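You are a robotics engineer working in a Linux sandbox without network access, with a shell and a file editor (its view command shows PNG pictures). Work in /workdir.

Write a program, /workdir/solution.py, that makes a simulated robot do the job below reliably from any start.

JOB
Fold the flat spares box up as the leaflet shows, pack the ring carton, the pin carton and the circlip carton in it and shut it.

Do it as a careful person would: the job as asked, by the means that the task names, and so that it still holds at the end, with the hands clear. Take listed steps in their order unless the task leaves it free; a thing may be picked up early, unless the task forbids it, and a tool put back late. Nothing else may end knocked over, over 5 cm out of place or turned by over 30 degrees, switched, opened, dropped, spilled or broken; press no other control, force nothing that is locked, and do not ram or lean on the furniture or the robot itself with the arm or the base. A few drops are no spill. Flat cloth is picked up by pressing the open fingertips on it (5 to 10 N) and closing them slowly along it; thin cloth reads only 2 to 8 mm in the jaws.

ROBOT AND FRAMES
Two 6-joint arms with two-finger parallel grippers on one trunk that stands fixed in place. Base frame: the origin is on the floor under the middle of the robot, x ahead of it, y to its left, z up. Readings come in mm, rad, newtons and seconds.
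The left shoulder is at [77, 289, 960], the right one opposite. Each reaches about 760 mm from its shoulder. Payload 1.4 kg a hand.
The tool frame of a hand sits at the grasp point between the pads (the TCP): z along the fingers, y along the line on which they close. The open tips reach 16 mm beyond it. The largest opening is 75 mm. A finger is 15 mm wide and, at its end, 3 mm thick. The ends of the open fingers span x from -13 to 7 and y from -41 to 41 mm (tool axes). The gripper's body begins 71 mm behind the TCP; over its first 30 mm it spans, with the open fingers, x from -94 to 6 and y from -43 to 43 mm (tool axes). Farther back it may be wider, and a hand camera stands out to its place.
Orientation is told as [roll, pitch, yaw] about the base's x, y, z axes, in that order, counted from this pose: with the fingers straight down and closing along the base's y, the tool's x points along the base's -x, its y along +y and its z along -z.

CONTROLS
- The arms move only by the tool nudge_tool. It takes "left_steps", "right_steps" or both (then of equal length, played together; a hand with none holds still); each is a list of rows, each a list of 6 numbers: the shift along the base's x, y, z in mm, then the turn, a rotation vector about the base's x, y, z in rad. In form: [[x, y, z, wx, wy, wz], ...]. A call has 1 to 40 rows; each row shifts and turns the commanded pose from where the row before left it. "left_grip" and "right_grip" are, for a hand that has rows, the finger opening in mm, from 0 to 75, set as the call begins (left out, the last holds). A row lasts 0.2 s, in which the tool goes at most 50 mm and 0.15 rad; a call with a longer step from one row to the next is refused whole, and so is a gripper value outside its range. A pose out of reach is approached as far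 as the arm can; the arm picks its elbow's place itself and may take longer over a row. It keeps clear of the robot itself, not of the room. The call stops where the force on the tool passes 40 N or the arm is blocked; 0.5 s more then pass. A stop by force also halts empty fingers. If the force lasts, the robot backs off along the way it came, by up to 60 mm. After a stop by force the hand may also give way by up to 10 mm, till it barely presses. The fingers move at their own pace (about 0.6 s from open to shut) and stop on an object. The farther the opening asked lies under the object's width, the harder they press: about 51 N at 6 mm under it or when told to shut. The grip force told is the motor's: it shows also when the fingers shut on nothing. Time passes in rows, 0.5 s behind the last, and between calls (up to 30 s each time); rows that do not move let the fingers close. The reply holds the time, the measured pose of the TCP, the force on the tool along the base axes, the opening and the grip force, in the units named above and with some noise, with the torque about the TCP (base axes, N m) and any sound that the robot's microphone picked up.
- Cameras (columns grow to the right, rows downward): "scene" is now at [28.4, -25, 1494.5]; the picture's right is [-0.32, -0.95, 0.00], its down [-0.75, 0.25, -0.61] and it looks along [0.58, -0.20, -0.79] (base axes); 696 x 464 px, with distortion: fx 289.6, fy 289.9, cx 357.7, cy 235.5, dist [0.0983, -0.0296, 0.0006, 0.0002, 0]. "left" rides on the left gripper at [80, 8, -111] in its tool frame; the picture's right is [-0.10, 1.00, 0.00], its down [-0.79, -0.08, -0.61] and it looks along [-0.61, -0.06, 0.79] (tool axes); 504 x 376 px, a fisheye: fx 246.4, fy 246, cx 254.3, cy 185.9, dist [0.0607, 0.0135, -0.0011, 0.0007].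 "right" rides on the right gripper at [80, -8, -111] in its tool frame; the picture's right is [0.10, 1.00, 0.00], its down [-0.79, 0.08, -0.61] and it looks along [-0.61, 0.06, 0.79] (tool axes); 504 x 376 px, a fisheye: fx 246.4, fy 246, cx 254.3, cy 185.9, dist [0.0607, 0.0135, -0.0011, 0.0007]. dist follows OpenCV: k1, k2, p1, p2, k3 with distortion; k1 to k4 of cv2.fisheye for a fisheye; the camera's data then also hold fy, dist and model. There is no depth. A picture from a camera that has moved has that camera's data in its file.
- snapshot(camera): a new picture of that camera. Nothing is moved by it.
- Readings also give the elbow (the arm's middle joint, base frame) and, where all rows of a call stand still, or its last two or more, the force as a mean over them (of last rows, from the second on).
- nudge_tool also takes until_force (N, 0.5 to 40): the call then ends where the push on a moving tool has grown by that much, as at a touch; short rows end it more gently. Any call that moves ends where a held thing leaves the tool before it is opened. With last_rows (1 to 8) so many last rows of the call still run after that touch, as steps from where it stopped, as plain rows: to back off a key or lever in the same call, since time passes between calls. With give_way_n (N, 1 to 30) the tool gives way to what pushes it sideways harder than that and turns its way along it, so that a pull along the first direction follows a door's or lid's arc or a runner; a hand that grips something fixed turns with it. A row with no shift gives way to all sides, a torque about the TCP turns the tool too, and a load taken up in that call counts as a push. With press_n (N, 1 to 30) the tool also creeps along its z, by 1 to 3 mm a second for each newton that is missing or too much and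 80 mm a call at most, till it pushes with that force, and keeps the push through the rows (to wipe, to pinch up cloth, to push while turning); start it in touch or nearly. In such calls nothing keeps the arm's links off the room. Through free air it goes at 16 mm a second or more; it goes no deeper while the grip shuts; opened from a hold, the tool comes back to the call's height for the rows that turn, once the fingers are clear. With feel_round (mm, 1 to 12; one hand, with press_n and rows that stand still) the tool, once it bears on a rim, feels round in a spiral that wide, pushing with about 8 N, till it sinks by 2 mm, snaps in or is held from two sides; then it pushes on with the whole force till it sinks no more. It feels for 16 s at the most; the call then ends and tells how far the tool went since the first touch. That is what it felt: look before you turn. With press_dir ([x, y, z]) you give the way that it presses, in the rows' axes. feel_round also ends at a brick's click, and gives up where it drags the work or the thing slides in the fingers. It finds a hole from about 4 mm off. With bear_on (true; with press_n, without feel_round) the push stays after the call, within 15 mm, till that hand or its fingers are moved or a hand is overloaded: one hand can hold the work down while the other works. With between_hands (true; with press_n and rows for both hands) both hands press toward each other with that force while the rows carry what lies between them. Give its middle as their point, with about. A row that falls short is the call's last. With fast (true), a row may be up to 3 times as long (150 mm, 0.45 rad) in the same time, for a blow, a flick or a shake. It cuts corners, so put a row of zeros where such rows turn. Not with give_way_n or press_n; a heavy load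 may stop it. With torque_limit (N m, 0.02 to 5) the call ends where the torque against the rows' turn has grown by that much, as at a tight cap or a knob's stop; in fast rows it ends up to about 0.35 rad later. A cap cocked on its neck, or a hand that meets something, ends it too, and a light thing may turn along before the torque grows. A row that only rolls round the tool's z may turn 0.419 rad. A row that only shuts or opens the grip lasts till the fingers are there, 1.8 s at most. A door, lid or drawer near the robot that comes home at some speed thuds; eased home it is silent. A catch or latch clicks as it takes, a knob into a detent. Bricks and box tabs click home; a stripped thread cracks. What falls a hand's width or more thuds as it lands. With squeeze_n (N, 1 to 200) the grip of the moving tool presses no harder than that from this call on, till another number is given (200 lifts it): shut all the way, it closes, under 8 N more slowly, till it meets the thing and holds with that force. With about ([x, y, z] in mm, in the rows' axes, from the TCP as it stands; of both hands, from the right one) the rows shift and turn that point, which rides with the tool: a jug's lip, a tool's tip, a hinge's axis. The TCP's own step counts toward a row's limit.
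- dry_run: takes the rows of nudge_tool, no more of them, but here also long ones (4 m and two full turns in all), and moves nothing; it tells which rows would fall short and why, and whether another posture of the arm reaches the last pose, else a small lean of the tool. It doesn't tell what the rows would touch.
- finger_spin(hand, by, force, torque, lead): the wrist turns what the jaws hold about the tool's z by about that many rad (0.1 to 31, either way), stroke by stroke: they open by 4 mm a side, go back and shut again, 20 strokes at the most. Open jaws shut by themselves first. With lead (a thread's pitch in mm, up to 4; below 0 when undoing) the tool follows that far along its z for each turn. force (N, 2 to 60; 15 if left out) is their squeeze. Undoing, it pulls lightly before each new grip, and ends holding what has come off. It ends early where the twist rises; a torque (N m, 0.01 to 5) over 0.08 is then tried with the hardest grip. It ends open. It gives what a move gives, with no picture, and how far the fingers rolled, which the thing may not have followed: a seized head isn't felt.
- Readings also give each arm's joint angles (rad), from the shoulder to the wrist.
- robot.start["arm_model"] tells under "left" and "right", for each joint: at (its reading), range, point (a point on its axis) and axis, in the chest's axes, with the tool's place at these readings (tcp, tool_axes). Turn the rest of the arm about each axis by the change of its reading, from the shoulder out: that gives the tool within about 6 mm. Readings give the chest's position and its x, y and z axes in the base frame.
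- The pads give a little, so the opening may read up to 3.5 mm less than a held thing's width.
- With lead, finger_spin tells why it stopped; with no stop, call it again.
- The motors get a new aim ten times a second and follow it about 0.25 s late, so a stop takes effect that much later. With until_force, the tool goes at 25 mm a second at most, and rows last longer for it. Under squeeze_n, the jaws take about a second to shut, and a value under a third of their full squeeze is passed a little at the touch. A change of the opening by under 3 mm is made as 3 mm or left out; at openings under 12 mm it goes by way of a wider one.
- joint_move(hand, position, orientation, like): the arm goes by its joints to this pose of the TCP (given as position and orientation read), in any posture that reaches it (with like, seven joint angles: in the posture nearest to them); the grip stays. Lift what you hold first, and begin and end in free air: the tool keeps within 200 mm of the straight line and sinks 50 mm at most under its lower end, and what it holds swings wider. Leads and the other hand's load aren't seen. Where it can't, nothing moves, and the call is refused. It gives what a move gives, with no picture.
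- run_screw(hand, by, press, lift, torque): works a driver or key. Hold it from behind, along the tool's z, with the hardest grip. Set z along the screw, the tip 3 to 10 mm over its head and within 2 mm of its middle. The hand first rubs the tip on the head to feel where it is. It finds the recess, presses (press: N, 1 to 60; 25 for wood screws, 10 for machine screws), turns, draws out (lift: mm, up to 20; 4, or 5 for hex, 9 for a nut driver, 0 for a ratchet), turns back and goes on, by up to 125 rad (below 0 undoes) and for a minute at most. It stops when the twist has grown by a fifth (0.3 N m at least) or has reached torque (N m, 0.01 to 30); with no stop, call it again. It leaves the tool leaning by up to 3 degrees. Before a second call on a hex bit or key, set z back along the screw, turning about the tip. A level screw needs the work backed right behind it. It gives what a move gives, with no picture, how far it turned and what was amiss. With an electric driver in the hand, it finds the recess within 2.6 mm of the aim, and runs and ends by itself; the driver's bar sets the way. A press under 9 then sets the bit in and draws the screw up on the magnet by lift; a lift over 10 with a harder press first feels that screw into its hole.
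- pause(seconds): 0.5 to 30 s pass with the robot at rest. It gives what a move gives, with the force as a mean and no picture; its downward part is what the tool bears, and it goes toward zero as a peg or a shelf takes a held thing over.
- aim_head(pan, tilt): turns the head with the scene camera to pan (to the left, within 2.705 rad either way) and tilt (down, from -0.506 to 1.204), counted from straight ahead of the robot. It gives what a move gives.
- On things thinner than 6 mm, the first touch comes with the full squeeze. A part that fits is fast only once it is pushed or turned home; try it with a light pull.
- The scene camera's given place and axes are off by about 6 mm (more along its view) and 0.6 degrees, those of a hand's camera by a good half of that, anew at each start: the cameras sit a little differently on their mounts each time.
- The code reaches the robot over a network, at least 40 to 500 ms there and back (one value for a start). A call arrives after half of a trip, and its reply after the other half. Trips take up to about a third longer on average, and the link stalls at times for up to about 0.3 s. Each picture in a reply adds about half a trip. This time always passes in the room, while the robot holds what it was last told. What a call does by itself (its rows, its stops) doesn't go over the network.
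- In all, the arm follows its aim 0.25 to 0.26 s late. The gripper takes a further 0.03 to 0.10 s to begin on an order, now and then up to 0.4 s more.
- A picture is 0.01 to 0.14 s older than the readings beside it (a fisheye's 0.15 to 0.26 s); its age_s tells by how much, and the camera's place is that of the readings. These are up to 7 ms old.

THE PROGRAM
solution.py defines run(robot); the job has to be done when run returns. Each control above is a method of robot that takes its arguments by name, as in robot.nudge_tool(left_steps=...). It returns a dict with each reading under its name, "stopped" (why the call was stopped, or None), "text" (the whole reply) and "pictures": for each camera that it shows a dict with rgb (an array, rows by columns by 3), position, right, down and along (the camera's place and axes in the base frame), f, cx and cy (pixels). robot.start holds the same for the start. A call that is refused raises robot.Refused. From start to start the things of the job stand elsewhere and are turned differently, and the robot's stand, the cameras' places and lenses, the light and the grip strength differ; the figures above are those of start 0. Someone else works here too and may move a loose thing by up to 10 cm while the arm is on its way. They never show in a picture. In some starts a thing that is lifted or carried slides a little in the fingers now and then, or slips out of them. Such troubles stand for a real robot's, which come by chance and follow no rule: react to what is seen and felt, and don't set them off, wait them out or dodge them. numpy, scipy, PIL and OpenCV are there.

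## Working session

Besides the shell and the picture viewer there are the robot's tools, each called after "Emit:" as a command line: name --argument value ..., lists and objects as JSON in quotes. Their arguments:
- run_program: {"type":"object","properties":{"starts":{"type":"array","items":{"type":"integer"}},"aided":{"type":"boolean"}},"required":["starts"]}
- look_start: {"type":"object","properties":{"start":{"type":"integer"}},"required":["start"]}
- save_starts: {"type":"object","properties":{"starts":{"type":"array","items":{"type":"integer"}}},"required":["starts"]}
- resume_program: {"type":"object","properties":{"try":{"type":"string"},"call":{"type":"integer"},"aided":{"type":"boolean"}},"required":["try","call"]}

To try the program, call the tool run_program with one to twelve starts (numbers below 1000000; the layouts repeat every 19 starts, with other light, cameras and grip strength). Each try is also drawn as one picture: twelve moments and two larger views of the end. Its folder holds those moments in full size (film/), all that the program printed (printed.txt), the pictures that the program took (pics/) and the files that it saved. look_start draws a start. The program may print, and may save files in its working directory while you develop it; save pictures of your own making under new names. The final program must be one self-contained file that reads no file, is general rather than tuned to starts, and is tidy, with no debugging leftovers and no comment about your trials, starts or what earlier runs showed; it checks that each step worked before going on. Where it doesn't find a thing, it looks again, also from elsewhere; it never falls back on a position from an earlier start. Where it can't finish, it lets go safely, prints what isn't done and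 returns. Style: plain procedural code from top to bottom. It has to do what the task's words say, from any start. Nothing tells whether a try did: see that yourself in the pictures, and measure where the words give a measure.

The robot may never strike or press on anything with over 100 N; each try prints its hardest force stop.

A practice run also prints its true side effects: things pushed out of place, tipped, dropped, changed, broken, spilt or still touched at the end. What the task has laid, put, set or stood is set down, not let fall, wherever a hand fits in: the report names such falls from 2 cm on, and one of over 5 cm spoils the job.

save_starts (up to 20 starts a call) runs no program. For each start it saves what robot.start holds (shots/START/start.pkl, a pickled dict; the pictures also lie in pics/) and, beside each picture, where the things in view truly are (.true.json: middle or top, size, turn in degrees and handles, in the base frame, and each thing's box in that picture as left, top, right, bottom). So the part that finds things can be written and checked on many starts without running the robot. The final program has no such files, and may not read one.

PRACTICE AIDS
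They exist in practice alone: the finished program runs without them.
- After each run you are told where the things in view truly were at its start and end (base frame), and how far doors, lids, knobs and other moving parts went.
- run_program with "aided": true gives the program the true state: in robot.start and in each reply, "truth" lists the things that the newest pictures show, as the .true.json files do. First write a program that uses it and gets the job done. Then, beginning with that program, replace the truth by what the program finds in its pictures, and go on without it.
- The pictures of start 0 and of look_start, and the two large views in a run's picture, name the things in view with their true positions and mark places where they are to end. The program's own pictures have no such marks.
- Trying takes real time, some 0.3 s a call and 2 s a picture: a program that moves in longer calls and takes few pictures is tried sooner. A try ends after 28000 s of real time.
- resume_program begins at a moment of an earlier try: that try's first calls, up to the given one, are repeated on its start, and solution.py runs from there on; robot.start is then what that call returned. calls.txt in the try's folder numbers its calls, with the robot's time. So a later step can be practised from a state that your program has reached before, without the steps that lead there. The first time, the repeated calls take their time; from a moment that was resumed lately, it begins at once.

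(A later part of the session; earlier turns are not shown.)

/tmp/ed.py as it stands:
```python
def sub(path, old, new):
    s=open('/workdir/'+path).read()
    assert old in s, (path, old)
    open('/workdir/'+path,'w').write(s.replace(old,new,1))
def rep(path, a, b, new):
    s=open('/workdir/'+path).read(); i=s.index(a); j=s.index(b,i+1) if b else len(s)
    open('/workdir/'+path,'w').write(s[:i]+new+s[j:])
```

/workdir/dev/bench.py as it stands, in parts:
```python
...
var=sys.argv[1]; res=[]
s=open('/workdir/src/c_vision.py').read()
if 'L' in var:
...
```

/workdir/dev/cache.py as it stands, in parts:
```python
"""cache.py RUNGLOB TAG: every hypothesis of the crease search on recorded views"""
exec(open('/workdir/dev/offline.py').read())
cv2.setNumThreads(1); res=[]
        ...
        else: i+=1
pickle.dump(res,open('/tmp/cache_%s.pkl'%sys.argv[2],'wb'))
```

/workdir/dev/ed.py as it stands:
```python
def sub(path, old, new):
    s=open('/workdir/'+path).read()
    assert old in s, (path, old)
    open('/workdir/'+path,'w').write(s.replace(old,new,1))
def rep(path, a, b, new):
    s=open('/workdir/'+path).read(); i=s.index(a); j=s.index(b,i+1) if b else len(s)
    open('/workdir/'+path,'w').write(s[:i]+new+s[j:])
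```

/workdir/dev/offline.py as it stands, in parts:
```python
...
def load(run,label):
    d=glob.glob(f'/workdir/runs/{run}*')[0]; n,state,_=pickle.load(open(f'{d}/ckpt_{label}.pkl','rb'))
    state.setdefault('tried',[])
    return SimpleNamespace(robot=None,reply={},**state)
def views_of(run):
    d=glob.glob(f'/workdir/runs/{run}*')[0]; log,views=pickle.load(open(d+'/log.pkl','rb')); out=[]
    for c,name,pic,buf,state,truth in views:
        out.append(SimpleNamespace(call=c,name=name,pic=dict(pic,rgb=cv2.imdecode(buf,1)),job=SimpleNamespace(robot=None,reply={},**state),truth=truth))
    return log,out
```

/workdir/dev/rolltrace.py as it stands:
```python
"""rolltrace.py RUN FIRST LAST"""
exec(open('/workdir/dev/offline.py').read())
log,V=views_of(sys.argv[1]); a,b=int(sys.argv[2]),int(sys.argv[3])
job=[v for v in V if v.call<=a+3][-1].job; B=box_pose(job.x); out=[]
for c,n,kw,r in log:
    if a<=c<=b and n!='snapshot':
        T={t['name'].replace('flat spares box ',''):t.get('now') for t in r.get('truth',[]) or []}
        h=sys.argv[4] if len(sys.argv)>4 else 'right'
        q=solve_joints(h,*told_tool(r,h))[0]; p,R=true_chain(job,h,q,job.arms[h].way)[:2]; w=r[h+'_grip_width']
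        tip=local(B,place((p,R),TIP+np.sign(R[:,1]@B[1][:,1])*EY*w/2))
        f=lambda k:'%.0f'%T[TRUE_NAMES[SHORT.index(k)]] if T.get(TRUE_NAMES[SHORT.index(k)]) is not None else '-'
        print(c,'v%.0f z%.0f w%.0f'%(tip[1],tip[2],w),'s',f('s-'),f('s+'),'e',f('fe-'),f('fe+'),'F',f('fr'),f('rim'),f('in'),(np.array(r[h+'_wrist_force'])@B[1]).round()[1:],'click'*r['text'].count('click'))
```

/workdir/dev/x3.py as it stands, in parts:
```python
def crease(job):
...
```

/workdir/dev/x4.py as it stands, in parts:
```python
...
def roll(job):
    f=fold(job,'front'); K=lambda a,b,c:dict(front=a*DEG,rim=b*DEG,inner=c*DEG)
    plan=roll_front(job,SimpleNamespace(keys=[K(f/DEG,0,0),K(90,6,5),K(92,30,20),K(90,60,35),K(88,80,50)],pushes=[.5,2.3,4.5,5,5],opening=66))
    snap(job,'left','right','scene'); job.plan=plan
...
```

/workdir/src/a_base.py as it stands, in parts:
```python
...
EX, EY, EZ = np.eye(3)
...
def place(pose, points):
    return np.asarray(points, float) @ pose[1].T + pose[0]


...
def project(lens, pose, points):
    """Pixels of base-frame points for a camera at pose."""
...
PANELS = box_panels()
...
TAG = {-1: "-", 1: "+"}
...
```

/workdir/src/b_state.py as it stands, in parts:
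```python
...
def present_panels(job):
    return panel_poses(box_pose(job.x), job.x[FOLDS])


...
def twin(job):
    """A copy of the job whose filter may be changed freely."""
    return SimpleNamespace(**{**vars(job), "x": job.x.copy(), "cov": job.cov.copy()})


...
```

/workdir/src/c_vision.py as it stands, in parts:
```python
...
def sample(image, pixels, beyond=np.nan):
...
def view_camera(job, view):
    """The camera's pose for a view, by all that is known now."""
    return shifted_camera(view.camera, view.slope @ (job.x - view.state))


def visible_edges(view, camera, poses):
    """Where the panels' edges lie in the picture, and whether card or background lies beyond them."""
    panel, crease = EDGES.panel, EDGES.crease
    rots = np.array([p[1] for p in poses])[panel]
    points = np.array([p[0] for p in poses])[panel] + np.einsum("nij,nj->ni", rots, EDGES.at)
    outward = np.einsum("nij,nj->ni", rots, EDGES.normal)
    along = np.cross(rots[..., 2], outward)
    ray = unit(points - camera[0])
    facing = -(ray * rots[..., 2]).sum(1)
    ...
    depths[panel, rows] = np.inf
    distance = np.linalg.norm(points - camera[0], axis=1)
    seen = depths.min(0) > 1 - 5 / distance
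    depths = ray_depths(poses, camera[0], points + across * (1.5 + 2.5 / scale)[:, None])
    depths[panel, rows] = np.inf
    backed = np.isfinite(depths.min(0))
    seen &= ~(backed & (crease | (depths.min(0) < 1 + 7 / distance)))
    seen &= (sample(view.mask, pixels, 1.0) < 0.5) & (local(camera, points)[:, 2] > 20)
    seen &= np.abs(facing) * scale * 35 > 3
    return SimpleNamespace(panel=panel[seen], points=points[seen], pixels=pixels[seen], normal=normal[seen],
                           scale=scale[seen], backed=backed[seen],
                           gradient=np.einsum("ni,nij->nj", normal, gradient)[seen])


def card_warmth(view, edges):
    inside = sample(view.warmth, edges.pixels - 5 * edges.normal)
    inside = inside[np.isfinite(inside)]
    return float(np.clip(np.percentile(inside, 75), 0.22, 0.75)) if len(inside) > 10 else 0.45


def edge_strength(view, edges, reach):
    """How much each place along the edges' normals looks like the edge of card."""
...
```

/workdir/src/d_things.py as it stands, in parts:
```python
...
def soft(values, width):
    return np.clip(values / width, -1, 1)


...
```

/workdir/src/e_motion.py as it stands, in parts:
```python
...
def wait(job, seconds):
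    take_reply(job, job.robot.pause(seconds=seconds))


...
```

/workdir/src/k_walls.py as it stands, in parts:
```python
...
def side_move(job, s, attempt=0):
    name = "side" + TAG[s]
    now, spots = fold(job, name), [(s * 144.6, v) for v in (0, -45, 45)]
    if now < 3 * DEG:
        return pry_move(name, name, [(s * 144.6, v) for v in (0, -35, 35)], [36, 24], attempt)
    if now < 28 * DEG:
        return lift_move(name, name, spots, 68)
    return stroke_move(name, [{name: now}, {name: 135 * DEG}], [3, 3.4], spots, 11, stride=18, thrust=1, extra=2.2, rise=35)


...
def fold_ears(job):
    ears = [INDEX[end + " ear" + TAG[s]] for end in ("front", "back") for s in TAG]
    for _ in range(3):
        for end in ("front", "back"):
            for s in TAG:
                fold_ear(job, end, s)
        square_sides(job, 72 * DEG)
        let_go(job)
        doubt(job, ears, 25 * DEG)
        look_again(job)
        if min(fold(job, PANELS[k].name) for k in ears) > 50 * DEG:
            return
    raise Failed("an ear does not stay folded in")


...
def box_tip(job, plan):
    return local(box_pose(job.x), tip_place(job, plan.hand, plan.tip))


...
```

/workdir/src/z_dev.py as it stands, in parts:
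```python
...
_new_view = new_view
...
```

View /workdir/pic.png

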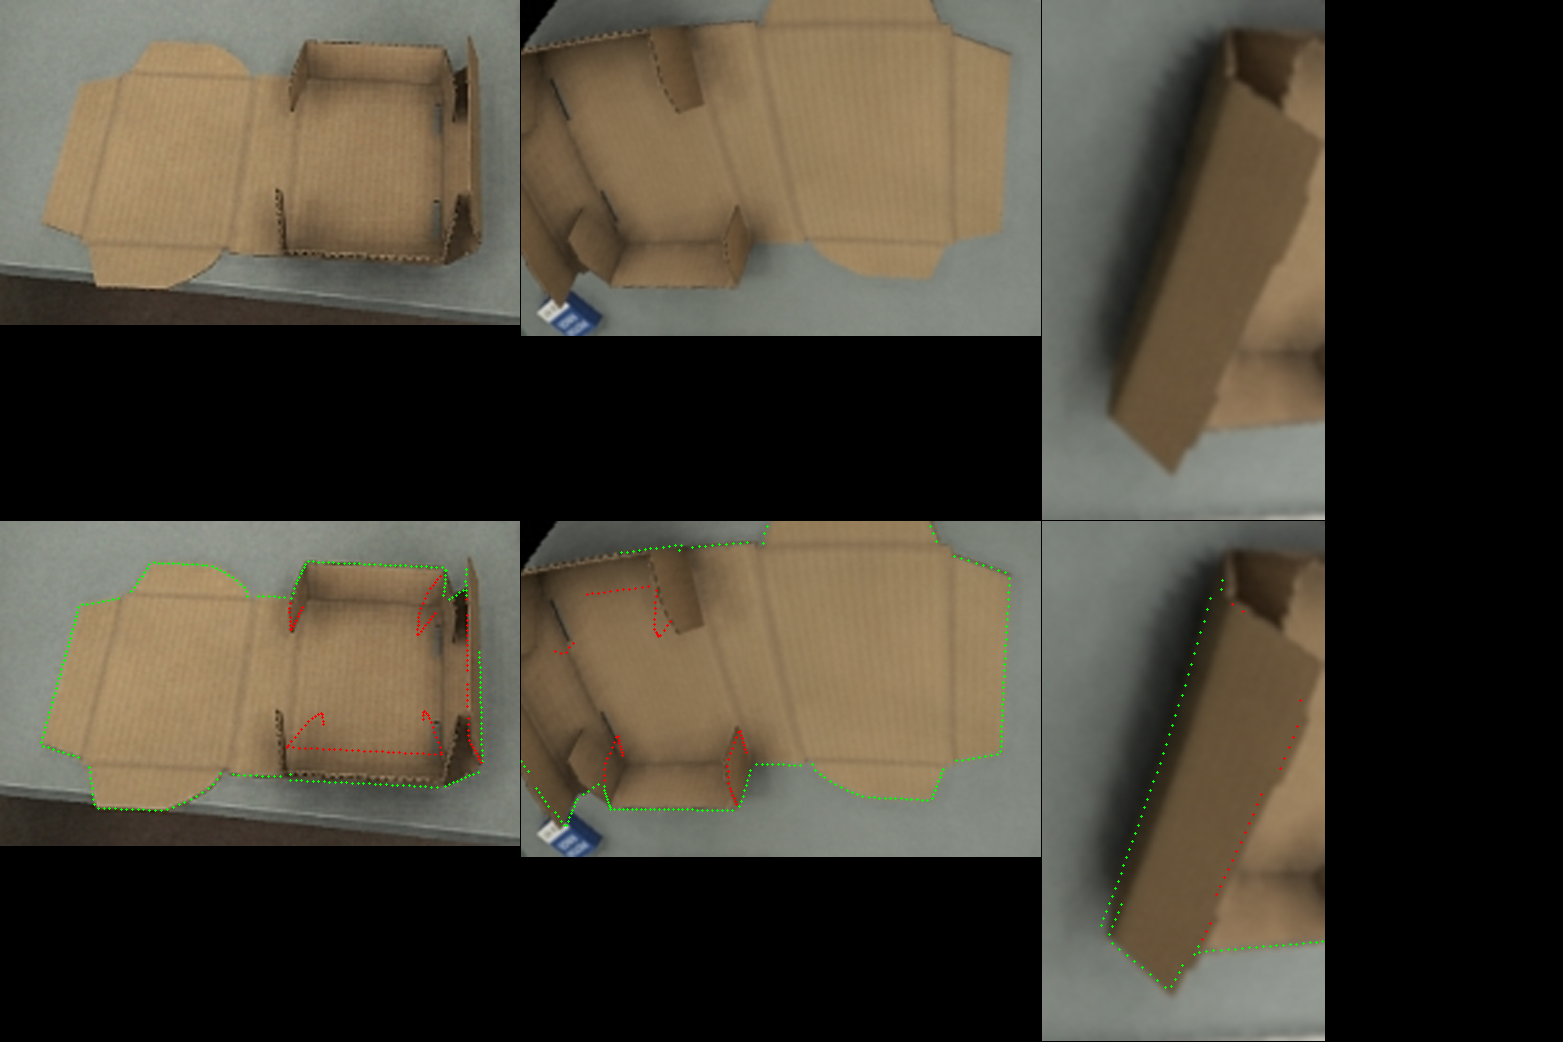

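```bash
cd /workdir && cat > dev/feats.py <<'EOF'
"""feats.py TAG: features of every cached hypothesis"""
exec(open('/workdir/dev/offline.py').read())
cv2.setNumThreads(1)
s=open('/workdir/src/c_vision.py').read()
exec(s[s.index('def visible_edges('):s.index('def card_warmth')].replace('def visible_edges','def all_edges').replace("    seen &= np.abs(facing) * scale * 35 > 3\n","").replace("backed=backed[seen],","backed=backed[seen],crease=crease[seen],facing=facing[seen],cut=-(ray*outward).sum(1)[seen],"))
def features(job,view):
    cam=view_camera(job,view); poses=present_panels(job); e=all_edges(view,cam,poses)
    if len(e.panel)==0: return np.zeros((0,9),np.float32),np.zeros(2)
    step=edge_strength(view,e,1.5)[1].max(1,initial=0)
    off=np.arange(-2,2.1,.5); w=(1.5+1.5*e.scale)[:,None]
    at=lambda o: sample(view.light,e.pixels[:,None]+e.normal[:,None]*o[...,None])
    o=off+0*w; mid=at(o); valley=np.nan_to_num(np.minimum(at(o-w),at(o+w))-mid).max(1)
    o=off+(np.clip(e.cut,0,1)*1.5*e.scale)[:,None]; mid=at(o); valley2=np.nan_to_num(np.minimum(at(o-w),at(o+w))-mid).max(1)
    E=np.c_[e.panel,e.backed,e.scale,step,valley,valley2,np.abs(e.facing),e.cut,e.crease].astype(np.float32)
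    m=np.zeros(view.mask.shape,np.uint8)
    for k,(p,pose) in enumerate(zip(PANELS,poses)):
        c=np.pad(p.corners,((0,0),(0,1))); c=np.concatenate([np.linspace(a,b,6,endpoint=False) for a,b in zip(c,np.roll(c,-1,0))])
        for up in (-1.5,1.5):
            P=place(pose,c+up*EZ)
            cv2.fillPoly(m,[(project(view.picture,cam,P)*16).round().astype(np.int32)],1,shift=4)
    like=soft(view.warmth-view.card+0.2,0.08)*(view.mask<.5)
    d=np.linalg.norm(cam[0]-job.x[:3]); px=(d/view.picture['f'])**2/100
    return E,np.array([np.minimum(like,0)[m>0].sum(),np.maximum(like,0)[m>0].sum()])*px
C=pickle.load(open('/tmp/cache_%s.pkl'%sys.argv[1],'rb')); last=None; out=[]
for c in C:
    if c['run']!=last: V=views_of(c['run'])[1]; last=c['run']
    g=[v for v in V if c['call']<=v.call<=c['call']+2]; views=[_new_view(u.job,u.name,u.pic) for u in g]
    for v,st in zip(views,c['states']): assert v.state.shape==st.shape
    F=[]
    for x,a,sp,cards in c['H']:
        job=twin(g[0].job); job.x=x
        for v,card in zip(views,c['H'][0][3]): v.card=card
        F.append([features(job,v) for v in views])
    out.append(dict(c,H=[(h[1],h[2]) for h in c['H']],F=F,states=None,names=[v.name for v in views]))
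pickle.dump(out,open('/tmp/feats_%s.pkl'%sys.argv[1],'wb'))
EOF
sleep 400; ls -la /tmp/cache_?.pkl; cat /tmp/cache_?.log; pgrep -fa cache.py
```

```text
(no output)
```

```bash
cd /workdir && cat dev/rollsum.py; python3 dev/rollsum.py '11[34]*' | cut -c1-210 | head -60; ls -la /tmp/cache_?.pkl
```

```text
"""rollsum.py GLOB: rim angles through each roll"""
import sys,glob,pickle,numpy as np
for d in sorted(glob.glob('/workdir/runs/'+sys.argv[1])):
    log,_=pickle.load(open(d+'/log.pkl','rb')); seq=[]; on=False; first=None; top=0; pre=None
    for c,n,kw,r in log:
        if n=='snapshot': continue
        T={t['name'].replace('flat spares box ',''):t.get('now') for t in r.get('truth',[]) or []}
        rim,inn,fr=T.get('wall top'),T.get('inner wall'),T.get('front wall')
        if rim is None or inn is None or fr is None: continue
        if fr>80 and first is None: first=(rim,inn,T.get('left side',0),T.get('right side',0))
        if first and not on:
            if inn<60: top=max(top,rim); pre=(rim,inn)
            elif rim+inn>125: on=True; seq=[]
        if on:
            w=min(r['left_grip_width'],r['right_grip_width']) if 0 else kw.get('squeeze_n','')
            seq.append('%.0f%s%s'%(rim,'*'*r['text'].count('click'),'(%s)'%w if w and w!=200 else ''))
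            if kw.get('squeeze_n')==200: break
    if pre: print(d[14:],'start %.0f/%.0f s %.0f %.0f'%first,'top %.0f pre %.0f/%.0f'%(top,*pre),' '.join(seq))
113_start87 start 14/5 s 71 73 top 99 pre 99/48 97 94(25) 95(25) 72(30) 76(30) 80**(30) 80
113_start88 start 11/5 s 73 71 top 99 pre 97/58 95(25) 82(25) 70(30) 75(30) 78(30) 78(30) 78(30) 78
113_start89 start 17/7 s 74 75 top 98 pre 98/31 96 95(25) 83(25) 70(30) 75(30) 80**(30) 80
113_start90 start 20/6 s 72 72 top 98 pre 98/35 97 96(25) 95(25) 70(30) 74(30) 78(30) 80**(30) 80
113_start91 start 28/6 s 69 71 top 98 pre 98/20 97 94(25) 95(25) 72(30) 77(30) 80**(30) 80
113_start92 start 17/8 s 72 73 top 98 pre 98/60 97 96(25) 95(25) 70(30) 75(30) 81**(30) 80
113_start93 start 14/6 s 71 74 top 97 pre 97/27 96 95(25) 81(25) 72(30) 73(30) 74(30) 74(30) 75(30) 76
113_start94 start 35/7 s 78 69 top 98 pre 98/56 94 94(25) 92(25) 72(30) 74(30) 77(30) 79**(30) 79
113_start95 start 11/5 s 72 74 top 99 pre 99/42 96 87(25) 88(25) 72(30) 74(30) 78(30) 78 78
113_start96 start 17/7 s 70 74 top 93 pre 93/27 96 92(25) 92(25) 70(30) 76(30) 80**(30) 80
113_start97 start 11/5 s 73 74 top 99 pre 99/46 97 96(25) 79(25) 72(30) 74(30) 77(30) 80**(30) 80
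114_start120 start 19/7 s 69 75 top 68 pre 68/26 62 61 62(25) 61(25) 63(30) 65(30) 66(30) 67(30) 67(30) 66
114_start121 start 18/8 s 74 72 top 92 pre 92/21 95 89(25) 76(25) 69(30) 73(30) 73 74
114_start122 start 5/4 s 71 74 top 99 pre 97/60 86(25) 76(25) 70(30) 71(30) 71(30) 71(30) 72(30) 74
114_start123 start 13/6 s 72 73 top 94 pre 94/18 95 93(25) 94(25) 70(30) 76(30) 80**(30) 80
114_start124 start 8/7 s 72 72 top 99 pre 97/59 97(25) 92(25) 72(30) 76(30) 79**(30) 79
114_start125 start 17/6 s 76 72 top 98 pre 98/33 95 95(25) 91(25) 71(30) 76(30) 80**(30) 80
114_start126 start 14/6 s 74 73 top 98 pre 98/48 96 94(25) 82(25) 70(30) 77(30) 80**(30) 80
114_start127 start 21/11 s 74 73 top 98 pre 96/48 96(25) 97(25) 70(30) 77(30) 81**(30) 81
114_start128 start 17/7 s 72 72 top 98 pre 96/58 94(25) 70(30) 76(30) 80**(30) 80
114_start129 start 12/6 s 72 72 top 99 pre 96/56 96(25) 72(30) 76(30) 79(30) 81**(30) 81
114_start93 start 19/7 s 69 72 top 98 pre 98/56 96 94(25) 81(25) 70(30) 73(30) 78(30) 81**(30) 80
114_start98 start 17/8 s 74 72 top 98 pre 98/31 97 93(25) 94(25) 69(30) 72(30) 72 74
-rw-r--r-- 1 agent agent 6990876 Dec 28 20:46 /tmp/cache_a.pkl
-rw-r--r-- 1 agent agent 8427371 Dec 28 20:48 /tmp/cache_b.pkl
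```

```bash
cd /workdir && (OMP_NUM_THREADS=1 OPENBLAS_NUM_THREADS=1 nohup python3 dev/feats.py a > /tmp/feats_a.log 2>&1 &) ; (OMP_NUM_THREADS=1 OPENBLAS_NUM_THREADS=1 nohup python3 dev/feats.py b > /tmp/feats_b.log 2>&1 &); python3 dev/rolltrace.py 114_start120 336 368; grep -n 'roll inner' runs/114_start122/out.txt runs/114_start93/out.txt | cut -c1-80
```

```text
336 v-69 z76 w66 s 69 75 e 87 87 F 83 19 7 [-8. -0.] 
337 v-54 z74 w66 s 69 75 e 101 104 F 94 20 7 [-10.   1.] 
338 v-43 z67 w66 s 69 74 e 114 126 F 98 33 12 [-10.   6.] 
339 v-39 z61 w66 s 70 73 e 125 134 F 100 43 13 [-4. 11.] 
340 v-38 z59 w66 s 71 71 e 129 133 F 100 47 13 [-1. 12.] 
341 v-37 z59 w66 s 71 70 e 129 131 F 100 48 13 [-1. 14.] 
342 v-37 z58 w66 s 71 70 e 130 131 F 100 48 13 [-1. 16.] 
343 v-47 z68 w66 s 70 70 e 114 114 F 97 39 9 [6. 1.] 
344 v-47 z68 w66 s 70 70 e 113 112 F 97 38 8 [5. 2.] 
345 v-42 z61 w66 s 73 73 e 120 119 F 97 48 12 [-1. 13.] 
346 v-44 z54 w66 s 75 75 e 124 124 F 97 53 13 [ 2. 22.] 
347 v-44 z53 w66 s 77 78 e 127 127 F 96 60 13 [ 1. 22.] 
348 v-44 z52 w66 s 79 79 e 129 129 F 96 62 13 [ 0. 22.] 
349 v-44 z52 w66 s 80 80 e 130 130 F 95 65 12 [ 0. 22.] 
350 v-47 z66 w66 s 78 79 e 105 103 F 92 50 7 [5. 2.] 
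351 v-49 z67 w66 s 78 79 e 103 101 F 91 50 7 [6. 1.] 
352 v-44 z59 w66 s 81 81 e 107 105 F 92 57 12 [-7. 11.] 
353 v-47 z54 w66 s 81 82 e 107 106 F 92 57 18 [-0. 24.] 
354 v-47 z50 w66 s 83 83 e 109 107 F 92 60 25 [ 0. 22.] 
355 v-47 z49 w66 s 85 85 e 109 107 F 92 63 27 [ 1. 22.] 
356 v-47 z48 w66 s 86 86 e 109 107 F 91 65 27 [ 1. 21.] 
357 v-46 z63 w66 s 86 84 e 94 95 F 91 54 18 [-3. -2.] 
358 v-46 z64 w66 s 86 84 e 93 95 F 91 52 17 [-3. -1.] 
359 v-43 z51 w66 s 86 86 e 97 98 F 91 68 26 [-3. 12.] 
360 v-52 z39 w66 s 86 86 e 93 93 F 90 62 74 [ 3. 14.] 
361 v-50 z11 w66 s 87 87 e 90 90 F 89 61 100 [-5.  2.] 
362 v-57 z9 w21 s 87 88 e 90 90 F 89 62 107 [-3.  2.] 
363 v-48 z10 w24 s 87 87 e 90 90 F 89 61 101 [-2. -0.] 
364 v-63 z7 w8 s 88 88 e 90 90 F 90 63 117 [7. 1.] 
365 v-60 z4 w9 s 88 88 e 90 90 F 90 65 115 [-9. 10.] 
366 v-59 z4 w11 s 88 88 e 90 90 F 91 66 114 [-12.  10.] 
367 v-59 z3 w12 s 88 88 e 90 90 F 91 67 113 [-8. 11.] 
368 v-59 z2 w14 s 88 88 e 90 90 F 91 67 112 [-13.  11.] 
runs/114_start122/out.txt:72: 325 >> roll inner: r 0.0/1.0 at 0 z [   0.   -0. -
runs/114_start93/out.txt:73: 323 >> roll inner: r 0.1/0.9 at 0 z [ 13.  -0. -99.
```

```bash
cd /workdir && for d in runs/11[34]_*; do grep -A3 -E '>> stroke side' $d/out.txt | awk '/>> stroke side/{printf "%s %s %s| ", $4,$5,$6} /pushed/{printf "%s %s %s %s; ", $2,$3,$5,$6} END{print ""}'; done | cut -c1-200; ls -la /tmp/feats_?.pkl; cat /tmp/feats_?.log
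```

```text
side-: r 0.1/0.9| 100% 2.9 s- 133; side+: l 0.0/0.5| 100% 3.5 s+ 134; side+: l 0.0/0.1| 100% 1.5 s+ 92; 
side-: l 0.1/0.9| 99% 3.1 s- 135; side+: l 0.2/0.6| 100% 3.3 s+ 130; side+: l 0.2/0.3| 100% 1.5 s+ 92; 
side-: r 0.3/0.8| 98% 3.6 s- 133; side+: l 0.1/0.8| 98% 3.0 s+ 134; side+: l 0.1/0.5| 97% 1.5 s+ 92; 
side+: l 0.2/1.0| 100% 3.4 s+ 133; side-: r 0.2/0.7| 100% 4.1 s- 134; side+: l 0.1/0.1| 100% 1.5 s+ 92; 
side+: l 0.0/0.2| 100% 2.8 s+ 134; side-: r 0.4/0.4| 98% 3.7 s- 127; side-: r 0.1/0.6| 100% 1.5 s- 90; side+: l 0.1/0.6| 100% 1.5 s+ 92; 
side+: l 0.0/0.3| 100% 3.1 s+ 134; side-: r 0.3/0.4| 100% 3.8 s- 133; side+: l 0.0/0.1| 100% 1.5 s+ 92; 
side-: r 0.1/0.3| 98% 3.1 s- 134; side+: l 0.2/0.6| 100% 3.5 s+ 134; side+: l 0.2/0.2| 100% 1.5 s+ 92; 
side+: l 0.0/0.1| 98% 3.2 s+ 132; side-: r 0.2/0.2| 100% 4.0 s- 135; 
side-: r 0.2/0.7| 100% 3.7 s- 134; side+: l 0.1/0.4| 100% 3.6 s+ 134; side+: l 0.1/0.3| 100% 1.5 s+ 92; 
side-: r 0.2/0.5| 99% 4.4 s- 128; side+: l 0.1/1.4| 100% 3.5 s+ 135; side+: l 0.1/0.4| 100% 1.5 s+ 92; 
side-: r 0.2/0.2| 99% 3.0 s- 133; side+: l 0.1/1.0| 99% 3.4 s+ 131; side+: l 0.1/0.6| 100% 1.5 s+ 92; 
side+: r 0.5/1.0| 100% 3.1 s+ 134; side-: r 0.2/0.9| 100% 3.6 s- 134; side+: l 0.1/0.9| 100% 1.5 s+ 92; 
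side-: r 0.2/0.4| 99% 3.4 s- 129; side+: l 0.1/0.7| 100% 3.5 s+ 134; side+: l 0.1/0.5| 93% 2.2 s+ 92; 
side-: r 0.4/0.6| 99% 2.4 s- 134; side+: l 0.2/0.9| 98% 3.0 s+ 130; side+: l 0.2/0.9| 97% 1.5 s+ 92; 
side+: r 0.1/0.6| 100% 3.2 s+ 134; side-: r 0.2/0.6| 98% 3.8 s- 131; side+: l 0.0/0.5| 100% 1.5 s+ 92; 
side-: r 0.2/0.4| 100% 3.1 s- 130; side+: l 0.1/0.4| 98% 3.4 s+ 128; side+: l 0.1/0.3| 100% 2.8 s+ 134; side+: l 0.1/0.2| 100% 1.5 s+ 92; 
side+: l 0.0/0.8| 100% 3.2 s+ 132; side-: r 0.2/0.4| 98% 3.2 s- 130; side+: l 0.0/0.5| 100% 1.5 s+ 92; 
side-: r 0.1/0.4| 99% 3.2 s- 134; side+: l 0.1/1.0| 100% 3.5 s+ 134; side+: l 0.0/0.0| 100% 1.5 s+ 92; 
side-: l 0.1/0.4| 98% 3.6 s- 134; side+: l 0.1/0.8| 98% 2.7 s+ 132; side+: l 0.2/0.3| 100% 1.5 s+ 92; 
side-: r 0.2/0.2| 100% 2.8 s- 132; side+: l 0.1/0.5| 100% 3.3 s+ 134; 
side+: l 0.2/0.9| 99% 2.8 s+ 133; side-: r 0.6/0.8| 99% 2.9 s- 134; side-: r 0.1/0.6| 100% 1.5 s- 92; side+: l 0.2/0.8| 100% 1.5 s+ 92; 
side+: l 0.1/0.7| 100% 3.6 s+ 132; side-: r 0.6/0.8| 98% 2.7 s- 132; side+: l 0.1/0.6| 100% 1.5 s+ 92; 
side-: r 0.1/0.2| 98% 3.4 s- 133; side+: l 0.1/0.8| 98% 3.6 s+ 130; side+: l 0.1/0.2| 100% 1.5 s+ 92; 
side+: r 0.2/0.3| 99% 3.2 s+ 131; side-: r 0.5/0.7| 100% 3.6 s- 132; side+: l 0.1/0.5| 98% 1.5 s+ 92; ls: cannot access '/tmp/feats_?.pkl': No such file or directory
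```

```bash
cd /workdir && sed -i 's/{name: 135 \* DEG}\], \[3, 3.4\]/{name: 151 * DEG}], [3, 3.6]/' src/k_walls.py && cat > dev/front5.py <<'EOF'
DEV_STEPS=DEV_STEPS[:5]
EOF
./build.py front5
```

```text
(no output)
```

Emit:
run_program --starts '[120,122,93]' --aided true

```text
start 120: the program ran to its end; ended at 842 s after 387 calls; force stops 0; side effects: none; picture: runs/116_start120/film.png
truly, at the start (base frame, mm): flat spares box middle [428.0, 57.0, 741.0], turned -3.0 degrees; ring carton middle [625.0, -139.0, 749.0], turned -59.0 degrees; flat spares box inside top [428.0, 59.0, 743.0], turned -3.0 degrees; pin carton middle [462.0, -198.0, 750.0], turned 113.0 degrees; circlip carton middle [343.0, -167.0, 749.0], turned 13.0 degrees; flat spares box left side middle [308.0, 63.0, 741.0], turned to 0.0 degrees (shut 90.0, open 0.0); flat spares box left back ear middle [312.0, 158.0, 741.0], turned to 0.0 degrees (shut 90.0, open 0.0); flat spares box back wall middle [433.0, 153.0, 741.0], turned to -0.0 degrees (shut 90.0, open 0.0); flat spares box left front ear middle [303.0, -34.0, 741.0], turned to -0.0 degrees (shut 90.0, open 0.0); flat spares box left lid wing middle [327.0, 252.0, 741.0], turned to 0.0 degrees (shut 90.0, open 0.0); flat spares box front wall middle [423.0, -38.0, 741.0], turned to -0.0 degrees (shut 90.0, open 0.0); flat spares box lid middle [437.0, 243.0, 741.0], turned to -0.0 degrees (shut 90.0, open 0.0); flat spares box wall top middle [422.0, -66.0, 741.0], turned to -0.0 degrees (shut 90.0, open 0.0); flat spares box inner wall middle [421.0, -93.0, 741.0], turned to -0.0 degrees (shut 90.0, open 0.0); flat spares box right side middle [549.0, 51.0, 741.0], turned to 0.0 degrees (shut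 90.0, open 0.0); flat spares box right back ear middle [553.0, 147.0, 741.0], turned to 0.0 degrees (shut 90.0, open 0.0)
truly, at the end (base frame, mm): flat spares box middle [409.0, 100.0, 741.0], turned 1.0 degrees; ring carton middle [625.0, -139.0, 749.0], turned -59.0 degrees; flat spares box inside top [409.0, 101.0, 743.0], turned 1.0 degrees; pin carton middle [462.0, -198.0, 750.0], turned 113.0 degrees; circlip carton middle [343.0, -167.0, 749.0], turned 13.0 degrees; flat spares box left lid wing middle [296.0, 287.0, 742.0], turned to 0.1 degrees (shut 90.0, open 0.0); flat spares box lid flap middle [404.0, 372.0, 742.0], turned to 0.0 degrees (shut 90.0, open 0.0); flat spares box lid middle [406.0, 286.0, 742.0], turned to -0.0 degrees (shut 90.0, open 0.0); flat spares box left back ear middle [337.0, 175.0, 766.0], turned to 72.8 degrees (shut 90.0, open 0.0); flat spares box back wall middle [407.0, 196.0, 742.0], turned to 0.0 degrees (shut 90.0, open 0.0); flat spares box right lid wing middle [516.0, 291.0, 742.0], turned to 0.0 degrees (shut 90.0, open 0.0); flat spares box right back ear middle [478.0, 174.0, 766.0], turned to 79.6 degrees (shut 90.0, open 0.0); flat spares box left side middle [312.0, 98.0, 766.0], turned to 88.8 degrees (shut 90.0, open 0.0); flat spares box right side middle [506.0, 102.0, 766.0], turned to 88.8 degrees (shut 90.0, open 0.0); flat spares box wall top middle [411.0, 31.0, 790.0], turned to 80.3 degrees (shut 90.0, open 0.0); flat spares box left front ear middle [343.0, 30.0, 766.0], turned to 89.6 degrees (shut 90.0, open 0.0)
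truly, parts that move: flat spares box left side turns from 90 (shut) to 0 (open) degrees: 0 at the start, 0 to 139.4 on the way, 88.8 at the end; flat spares box left back ear turns from 90 (shut) to 0 (open) degrees: 0 at the start, -10.2 to 127.4 on the way, 72.8 at the end; flat spares box back wall turns from 90 (shut) to 0 (open) degrees: -0 at the start, -0.3 to 0.3 on the way, 0 at the end; flat spares box left front ear turns from 90 (shut) to 0 (open) degrees: -0 at the start, -10.2 to 131.2 on the way, 89.6 at the end; flat spares box left lid wing turns from 90 (shut) to 0 (open) degrees: 0 at the start, 0 to 0.1 on the way, 0.1 at the end; flat spares box front wall turns from 90 (shut) to 0 (open) degrees: -0 at the start, -0 to 100.2 on the way, 89.5 at the end; flat spares box lid turns from 90 (shut) to 0 (open) degrees: -0 at the start, -0.1 to 0.1 on the way, -0 at the end; flat spares box wall top turns from 90 (shut) to 0 (open) degrees: -0 at the start, -0 to 93.5 on the way, 80.3 at the end

start 122: the program ran to its end; ended at 1135 s after 489 calls; force stops 2, the hardest at 40 N; side effects: none; picture: runs/116_start122/film.png
truly, at the start (base frame, mm): flat spares box middle [317.0, 106.0, 741.0], turned -22.0 degrees; ring carton middle [224.0, -187.0, 749.0], turned -103.0 degrees; flat spares box inside top [318.0, 108.0, 743.0], turned -22.0 degrees; pin carton middle [206.0, -80.0, 750.0], turned -97.0 degrees; circlip carton middle [395.0, -174.0, 749.0], turned -171.0 degrees; flat spares box back wall middle [353.0, 195.0, 741.0], turned to -0.0 degrees (shut 90.0, open 0.0); flat spares box front wall middle [282.0, 17.0, 741.0], turned to -0.0 degrees (shut 90.0, open 0.0); flat spares box left side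 middle [205.0, 151.0, 741.0], turned to 0.0 degrees (shut 90.0, open 0.0); flat spares box right side middle [430.0, 62.0, 741.0], turned to 0.0 degrees (shut 90.0, open 0.0); flat spares box wall top middle [272.0, -8.0, 741.0], turned to -0.0 degrees (shut 90.0, open 0.0); flat spares box right front ear middle [394.0, -28.0, 741.0], turned to -0.0 degrees (shut 90.0, open 0.0); flat spares box left back ear middle [240.0, 239.0, 741.0], turned to 0.0 degrees (shut 90.0, open 0.0); flat spares box left front ear middle [170.0, 60.0, 741.0], turned to -0.0 degrees (shut 90.0, open 0.0); flat spares box right back ear middle [464.0, 151.0, 741.0], turned to 0.0 degrees (shut 90.0, open 0.0); flat spares box inner wall middle [262.0, -33.0, 741.0], turned to -0.0 degrees (shut 90.0, open 0.0); flat spares box lid middle [386.0, 280.0, 741.0], turned to -0.0 degrees (shut 90.0, open 0.0)
truly, at the end (base frame, mm): flat spares box middle [387.0, 40.0, 741.0], turned 30.0 degrees; ring carton middle [224.0, -187.0, 749.0], turned -103.0 degrees; flat spares box inside top [386.0, 42.0, 743.0], turned 30.0 degrees; pin carton middle [206.0, -80.0, 750.0], turned -97.0 degrees; circlip carton middle [395.0, -174.0, 749.0], turned -171.0 degrees; flat spares box lid flap middle [252.0, 276.0, 742.0], turned to 0.0 degrees (shut 90.0, open 0.0); flat spares box right lid wing middle [388.0, 259.0, 742.0], turned to 0.2 degrees (shut 90.0, open 0.0); flat spares box lid middle [294.0, 202.0, 742.0], turned to -0.0 degrees (shut 90.0, open 0.0); flat spares box right back ear middle [412.0, 138.0, 766.0], turned to 82.2 degrees (shut 90.0, open 0.0); flat spares box left lid wing middle [197.0, 150.0, 742.0], turned to 0.1 degrees (shut 90.0, open 0.0); flat spares box back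 wall middle [339.0, 123.0, 742.0], turned to 0.0 degrees (shut 90.0, open 0.0); flat spares box left back ear middle [291.0, 67.0, 766.0], turned to 83.8 degrees (shut 90.0, open 0.0); leaflet middle [634.0, 200.0, 873.0], turned -90.0 degrees; flat spares box left front ear middle [362.0, -53.0, 766.0], turned to 89.6 degrees (shut 90.0, open 0.0); flat spares box right side middle [471.0, 89.0, 766.0], turned to 88.7 degrees (shut 90.0, open 0.0)
truly, parts that move: flat spares box back wall turns from 90 (shut) to 0 (open) degrees: -0 at the start, -0.5 to 0.2 on the way, 0 at the end; flat spares box front wall turns from 90 (shut) to 0 (open) degrees: -0 at the start, -0 to 95.6 on the way, 89.5 at the end; flat spares box left side turns from 90 (shut) to 0 (open) degrees: 0 at the start, 0 to 140.3 on the way, 88.7 at the end; flat spares box right side turns from 90 (shut) to 0 (open) degrees: 0 at the start, 0 to 142.6 on the way, 88.7 at the end; flat spares box wall top turns from 90 (shut) to 0 (open) degrees: -0 at the start, -0 to 99 on the way, 80.7 at the end; flat spares box right front ear turns from 90 (shut) to 0 (open) degrees: -0 at the start, -18.1 to 132.8 on the way, 89.6 at the end; flat spares box left back ear turns from 90 (shut) to 0 (open) degrees: 0 at the start, -11.9 to 143.3 on the way, 83.8 at the end; flat spares box left front ear turns from 90 (shut) to 0 (open) degrees: -0 at the start, -12 to 132.4 on the way, 89.6 at the end

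start 93: the program ran to its end; ended at 725 s after 337 calls; force stops 1, the hardest at 40 N; side effects: none; picture: runs/116_start93/film.png
truly, at the start (base frame, mm): flat spares box middle [427.0, 135.0, 741.0], turned 36.0 degrees; ring carton middle [315.0, -131.0, 749.0], turned -164.0 degrees; flat spares box inside top [426.0, 136.0, 743.0], turned 36.0 degrees; pin carton middle [535.0, -163.0, 750.0], turned -39.0 degrees; circlip carton middle [515.0, -101.0, 749.0], turned -160.0 degrees; flat spares box left back ear middle [274.0, 142.0, 741.0], turned to 0.0 degrees (shut 90.0, open 0.0); flat spares box left side middle [329.0, 65.0, 741.0], turned to 0.0 degrees (shut 90.0, open 0.0); flat spares box back wall middle [371.0, 213.0, 741.0], turned to -0.0 degrees (shut 90.0, open 0.0); flat spares box left lid wing middle [227.0, 224.0, 741.0], turned to 0.0 degrees (shut 90.0, open 0.0); flat spares box left front ear middle [386.0, -15.0, 741.0], turned to -0.0 degrees (shut 90.0, open 0.0); flat spares box lid middle [319.0, 286.0, 741.0], turned to -0.0 degrees (shut 90.0, open 0.0); flat spares box front wall middle [483.0, 57.0, 741.0], turned to -0.0 degrees (shut 90.0, open 0.0); flat spares box wall top middle [499.0, 35.0, 741.0], turned to -0.0 degrees (shut 90.0, open 0.0); flat spares box inner wall middle [515.0, 13.0, 741.0], turned to -0.0 degrees (shut 90.0, open 0.0); flat spares box right back ear middle [469.0, 283.0, 741.0], turned to 0.0 degrees (shut 90.0, open 0.0); flat spares box right side middle [525.0, 205.0, 741.0], turned to 0.0 degrees (shut 90.0, open 0.0)
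truly, at the end (base frame, mm): flat spares box middle [406.0, 87.0, 742.0], turned -3.0 degrees; ring carton middle [315.0, -131.0, 749.0], turned -164.0 degrees; flat spares box inside top [406.0, 89.0, 743.0], turned -3.0 degrees; pin carton middle [535.0, -163.0, 750.0], turned -39.0 degrees; circlip carton middle [515.0, -101.0, 749.0], turned -160.0 degrees; flat spares box left lid wing middle [305.0, 281.0, 742.0], turned to 0.0 degrees (shut 90.0, open 0.0); flat spares box lid flap middle [419.0, 359.0, 742.0], turned to 0.0 degrees (shut 90.0, open 0.0); flat spares box lid middle [414.0, 273.0, 741.0], turned to -0.0 degrees (shut 90.0, open 0.0); flat spares box left back ear middle [339.0, 162.0, 766.0], turned to 82.6 degrees (shut 90.0, open 0.0); flat spares box back wall middle [410.0, 183.0, 741.0], turned to -0.0 degrees (shut 90.0, open 0.0); flat spares box right lid wing middle [525.0, 271.0, 742.0], turned to 0.0 degrees (shut 90.0, open 0.0); flat spares box right back ear middle [480.0, 158.0, 766.0], turned to 77.6 degrees (shut 90.0, open 0.0); flat spares box left side middle [309.0, 92.0, 766.0], turned to 89.4 degrees (shut 90.0, open 0.0); flat spares box right side middle [502.0, 83.0, 766.0], turned to 88.8 degrees (shut 90.0, open 0.0); flat spares box wall top middle [402.0, 19.0, 790.0], turned to 79.6 degrees (shut 90.0, open 0.0); flat spares box left front ear middle [335.0, 22.0, 766.0], turned to 89.6 degrees (shut 90.0, open 0.0)
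truly, parts that move: flat spares box left back ear turns from 90 (shut) to 0 (open) degrees: 0 at the start, -22.3 to 140.9 on the way, 82.6 at the end; flat spares box left side turns from 90 (shut) to 0 (open) degrees: 0 at the start, 0 to 144.1 on the way, 89.4 at the end; flat spares box back wall turns from 90 (shut) to 0 (open) degrees: -0 at the start, -0.3 to -0 on the way, -0 at the end; flat spares box left lid wing turns from 90 (shut) to 0 (open) degrees: 0 at the start, 0 to 0 on the way, 0 at the end; flat spares box left front ear turns from 90 (shut) to 0 (open) degrees: -0 at the start, -22.4 to 125.2 on the way, 89.6 at the end; flat spares box lid turns from 90 (shut) to 0 (open) degrees: -0 at the start, -0 to 0.1 on the way, -0 at the end; flat spares box front wall turns from 90 (shut) to 0 (open) degrees: -0 at the start, -0 to 95 on the way, 89.5 at the end; flat spares box wall top turns from 90 (shut) to 0 (open) degrees: -0 at the start, -0 to 97.1 on the way, 79.6 at the end
```

```bash
cd /workdir; ./p "" 130 '!!|---|Error|thud|pushed|click|A '; python3 dev/rollsum.py '116*'
```

```text
== 116_start120
--- survey at call 0, clock 0
--- raise_sides at call 32, clock 60
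       pushed 100% 3.8 N  s- 87
       pushed 93% 5.4 N  s- 138 fe- -8 be- -8
  85 !! the left hand missed a wall of the box  s- 136
  93 A 279/280 box 415 58 y-3 (+0 -4 -1) s- 82/120MISS
       pushed 100% 3.8 N  s+ 85
       pushed 100% 5.8 N  s+ 77
--- fold_ears at call 183, clock 368
       pushed 99% 0.5 N  s- 76 fe- 126
       pushed 99% 0.4 N  s+ 70 fe+ 133
       pushed 99% 0.6 N  s- 78 be- 127
       pushed 100% 0.8 N  s+ 67 be+ 138
       pushed 95% 1.2 N  s+ 90
 296 A 249/250 box 409 106 y1 (-0 -2 -1)
--- raise_front at call 296, clock 637
       pushed 100% 2.9 N  s- 75 fe- 83 s+ 74 fe+ 83 fr 69 rim 14 in 7
--- lock_front at call 346, clock 764
       pushed 97% 8.6 N  s- 71 fe- 131 s+ 71 fe+ 131 fr 100 rim 51 in 12
   [379] heard: click, click
--- end at call 383, clock 831
== 116_start122
--- survey at call 0, clock 0
--- raise_sides at call 36, clock 66
       pushed 100% 3.7 N  s+ 82
       pushed 91% 5.0 N  s+ 142 fe+ -16 be+ -16
       pushed 100% 4.1 N  s- 73
       pushed 88% 5.8 N  s- 139 fe- -9 be- -9
--- fold_ears at call 188, clock 388
       pushed 99% 0.6 N  s- 86 fe- 132
       pushed 100% 0.5 N  s+ 79 fe+ 133
       pushed 100% 0.5 N  s- 75 be- 133
       pushed 99% 0.6 N  s+ 76 be+ 141
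 287 A 247/252 box 384 43 y14 (-2 -1 -0) be- 76/2MISS
       pushed 99% 0.4 N  s- 80 be- 125
       pushed 100% 0.4 N  be- 143
       pushed 100% 1.5 N  s- 92
 349 A 244/249 box 413 48 y8 (-3 -1 -0)
--- raise_front at call 349, clock 783
       pushed 99% 2.2 N  s- 77 fe- 83 fe+ 82 fr 66 rim 21 in 8
--- lock_front at call 422, clock 977
       pushed 95% 10.2 N  fe- 120 fe+ 120 fr 95 rim 58 in 12
 447 !! the right hand was stopped at the box  s- 91 fe- 90 s+ 91 fe+ 90 fr 88 rim 97 in 54
 455 A 193/203 box 390 36 y30 (-2 -1 +0) fe- 82/99MISS s+ 85 in 28/21
       pushed 100% 7.9 N  s- 87 fe- 92 s+ 87 fe+ 92 fr 88 rim 75 in 40
   [483] heard: click, click
--- end at call 485, clock 1121
== 116_start93
--- survey at call 0, clock 0
--- raise_sides at call 29, clock 57
       pushed 97% 4.3 N  s- 90
       pushed 93% 5.7 N  s- 144 fe- -21 be- -21
       pushed 98% 3.4 N  s+ 85
       pushed 95% 5.1 N  s+ 142 fe+ -17 be+ -17
--- fold_ears at call 125, clock 261
       pushed 100% 0.6 N  s- 81 fe- 125
       pushed 99% 0.6 N  s+ 79 fe+ 130
       pushed 99% 0.6 N 
       pushed 100% 0.7 N  s- 80 be- 140
       pushed 100% 0.8 N  s+ 75 be+ 133
 231 A 249/249 box 412 104 y-1 (-3 -0 +0)
--- raise_front at call 231, clock 498
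       pushed 77% 7.4 N  fr 43 rim 20 in 15
       pushed 99% 2.6 N  fe- 84 fe+ 84 fr 72 rim 14 in 10
--- lock_front at call 303, clock 662
       pushed 98% 9.6 N  s- 79 fe- 116 s+ 79 fe+ 116 fr 94 rim 55 in 18
   [328] heard: click, click
--- end at call 333, clock 713
116_start120 start 12/5 s 74 72 top 94 pre 94/17 93 89(25) 91(25) 70(30) 75(30) 79(30) 81**(30) 80
116_start122 start 18/6 s 76 76 top 99 pre 75/40 87 91(25) 77(25) 70(30) 72(30) 72(30) 73(30) 73(30) 73
116_start93 start 16/10 s 75 75 top 97 pre 97/34 96 90(25) 89(25) 71(30) 75(30) 80**(30) 80
```

```bash
cd /workdir && sed -i 's/{name: 151 \* DEG}\], \[3, 3.6\]/{name: 136 * DEG}], [3, 3.4]/' src/k_walls.py && python3 - <<'EOF'
exec(open('/workdir/dev/ed.py').read())
sub('src/k_walls.py','''        for _ in range(3):
            if box_tip(job, plan)[2] > 43:
                wait(job, 4)
''','''        for _ in range(14):
            height = box_tip(job, plan)[2]
            if height > 43:
                wait(job, 4)
            if box_tip(job, plan)[2] > height - 0.15:
                break
''')
EOF
./build.py roll3 114_start120 327; ls -la /tmp/feats_?.pkl
```

```text
resume 114_start120 call 327
-rw-r--r-- 1 agent agent  76166244 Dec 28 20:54 /tmp/feats_a.pkl
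-rw-r--r-- 1 agent agent 103371111 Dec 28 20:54 /tmp/feats_b.pkl
```

Emit:
resume_program --try "114_start120" --call 327 --aided true

```text
start 120: the program ran to its end; ended at 868 s after 57 calls; force stops 0; side effects: none; picture: runs/117_start120/film.png
truly, at the start (base frame, mm): flat spares box middle [428.0, 57.0, 741.0], turned -3.0 degrees; ring carton middle [625.0, -139.0, 749.0], turned -59.0 degrees; flat spares box inside top [428.0, 59.0, 743.0], turned -3.0 degrees; pin carton middle [462.0, -198.0, 750.0], turned 113.0 degrees; circlip carton middle [343.0, -167.0, 749.0], turned 13.0 degrees; flat spares box left side middle [308.0, 63.0, 741.0], turned to 0.0 degrees (shut 90.0, open 0.0); flat spares box left back ear middle [312.0, 158.0, 741.0], turned to 0.0 degrees (shut 90.0, open 0.0); flat spares box back wall middle [433.0, 153.0, 741.0], turned to -0.0 degrees (shut 90.0, open 0.0); flat spares box left front ear middle [303.0, -34.0, 741.0], turned to -0.0 degrees (shut 90.0, open 0.0); flat spares box left lid wing middle [327.0, 252.0, 741.0], turned to 0.0 degrees (shut 90.0, open 0.0); flat spares box front wall middle [423.0, -38.0, 741.0], turned to -0.0 degrees (shut 90.0, open 0.0); flat spares box lid middle [437.0, 243.0, 741.0], turned to -0.0 degrees (shut 90.0, open 0.0); flat spares box wall top middle [422.0, -66.0, 741.0], turned to -0.0 degrees (shut 90.0, open 0.0); flat spares box inner wall middle [421.0, -93.0, 741.0], turned to -0.0 degrees (shut 90.0, open 0.0); flat spares box right side middle [549.0, 51.0, 741.0], turned to 0.0 degrees (shut 90.0, open 0.0); flat spares box right back ear middle [553.0, 147.0, 741.0], turned to 0.0 degrees (shut 90.0, open 0.0)
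truly, at the end (base frame, mm): flat spares box middle [426.0, 43.0, 742.0], turned 3.0 degrees; ring carton middle [625.0, -139.0, 749.0], turned -59.0 degrees; flat spares box inside top [426.0, 45.0, 743.0], turned 3.0 degrees; pin carton middle [462.0, -198.0, 750.0], turned 113.0 degrees; circlip carton middle [343.0, -167.0, 749.0], turned 13.0 degrees; flat spares box lid flap middle [412.0, 315.0, 742.0], turned to 0.0 degrees (shut 90.0, open 0.0); flat spares box left lid wing middle [306.0, 227.0, 742.0], turned to 0.1 degrees (shut 90.0, open 0.0); flat spares box lid middle [416.0, 229.0, 741.0], turned to 0.0 degrees (shut 90.0, open 0.0); flat spares box left back ear middle [351.0, 115.0, 766.0], turned to 73.6 degrees (shut 90.0, open 0.0); flat spares box right lid wing middle [526.0, 238.0, 742.0], turned to 1.2 degrees (shut 90.0, open 0.0); flat spares box back wall middle [421.0, 139.0, 742.0], turned to -0.0 degrees (shut 90.0, open 0.0); flat spares box right back ear middle [492.0, 119.0, 766.0], turned to 80.7 degrees (shut 90.0, open 0.0); flat spares box left side middle [329.0, 38.0, 766.0], turned to 88.8 degrees (shut 90.0, open 0.0); flat spares box left front ear middle [362.0, -29.0, 766.0], turned to 89.6 degrees (shut 90.0, open 0.0); flat spares box wall top middle [429.0, -25.0, 790.0], turned to 79.7 degrees (shut 90.0, open 0.0)
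truly, parts that move: flat spares box left side turns from 90 (shut) to 0 (open) degrees: 0 at the start, 0 to 91.7 on the way, 88.8 at the end; flat spares box left back ear turns from 90 (shut) to 0 (open) degrees: 0 at the start, 0 to 84.6 on the way, 73.6 at the end; flat spares box back wall turns from 90 (shut) to 0 (open) degrees: -0 at the start, -0 to -0 on the way, -0 at the end; flat spares box left front ear turns from 90 (shut) to 0 (open) degrees: -0 at the start, -0 to 131.4 on the way, 89.6 at the end; flat spares box left lid wing turns from 90 (shut) to 0 (open) degrees: 0 at the start, 0 to 0.1 on the way, 0.1 at the end; flat spares box front wall turns from 90 (shut) to 0 (open) degrees: -0 at the start, -0 to 100 on the way, 89.5 at the end; flat spares box lid turns from 90 (shut) to 0 (open) degrees: -0 at the start, -0 to -0 on the way, 0 at the end; flat spares box wall top turns from 90 (shut) to 0 (open) degrees: -0 at the start, -0 to 95.4 on the way, 79.7 at the end
```

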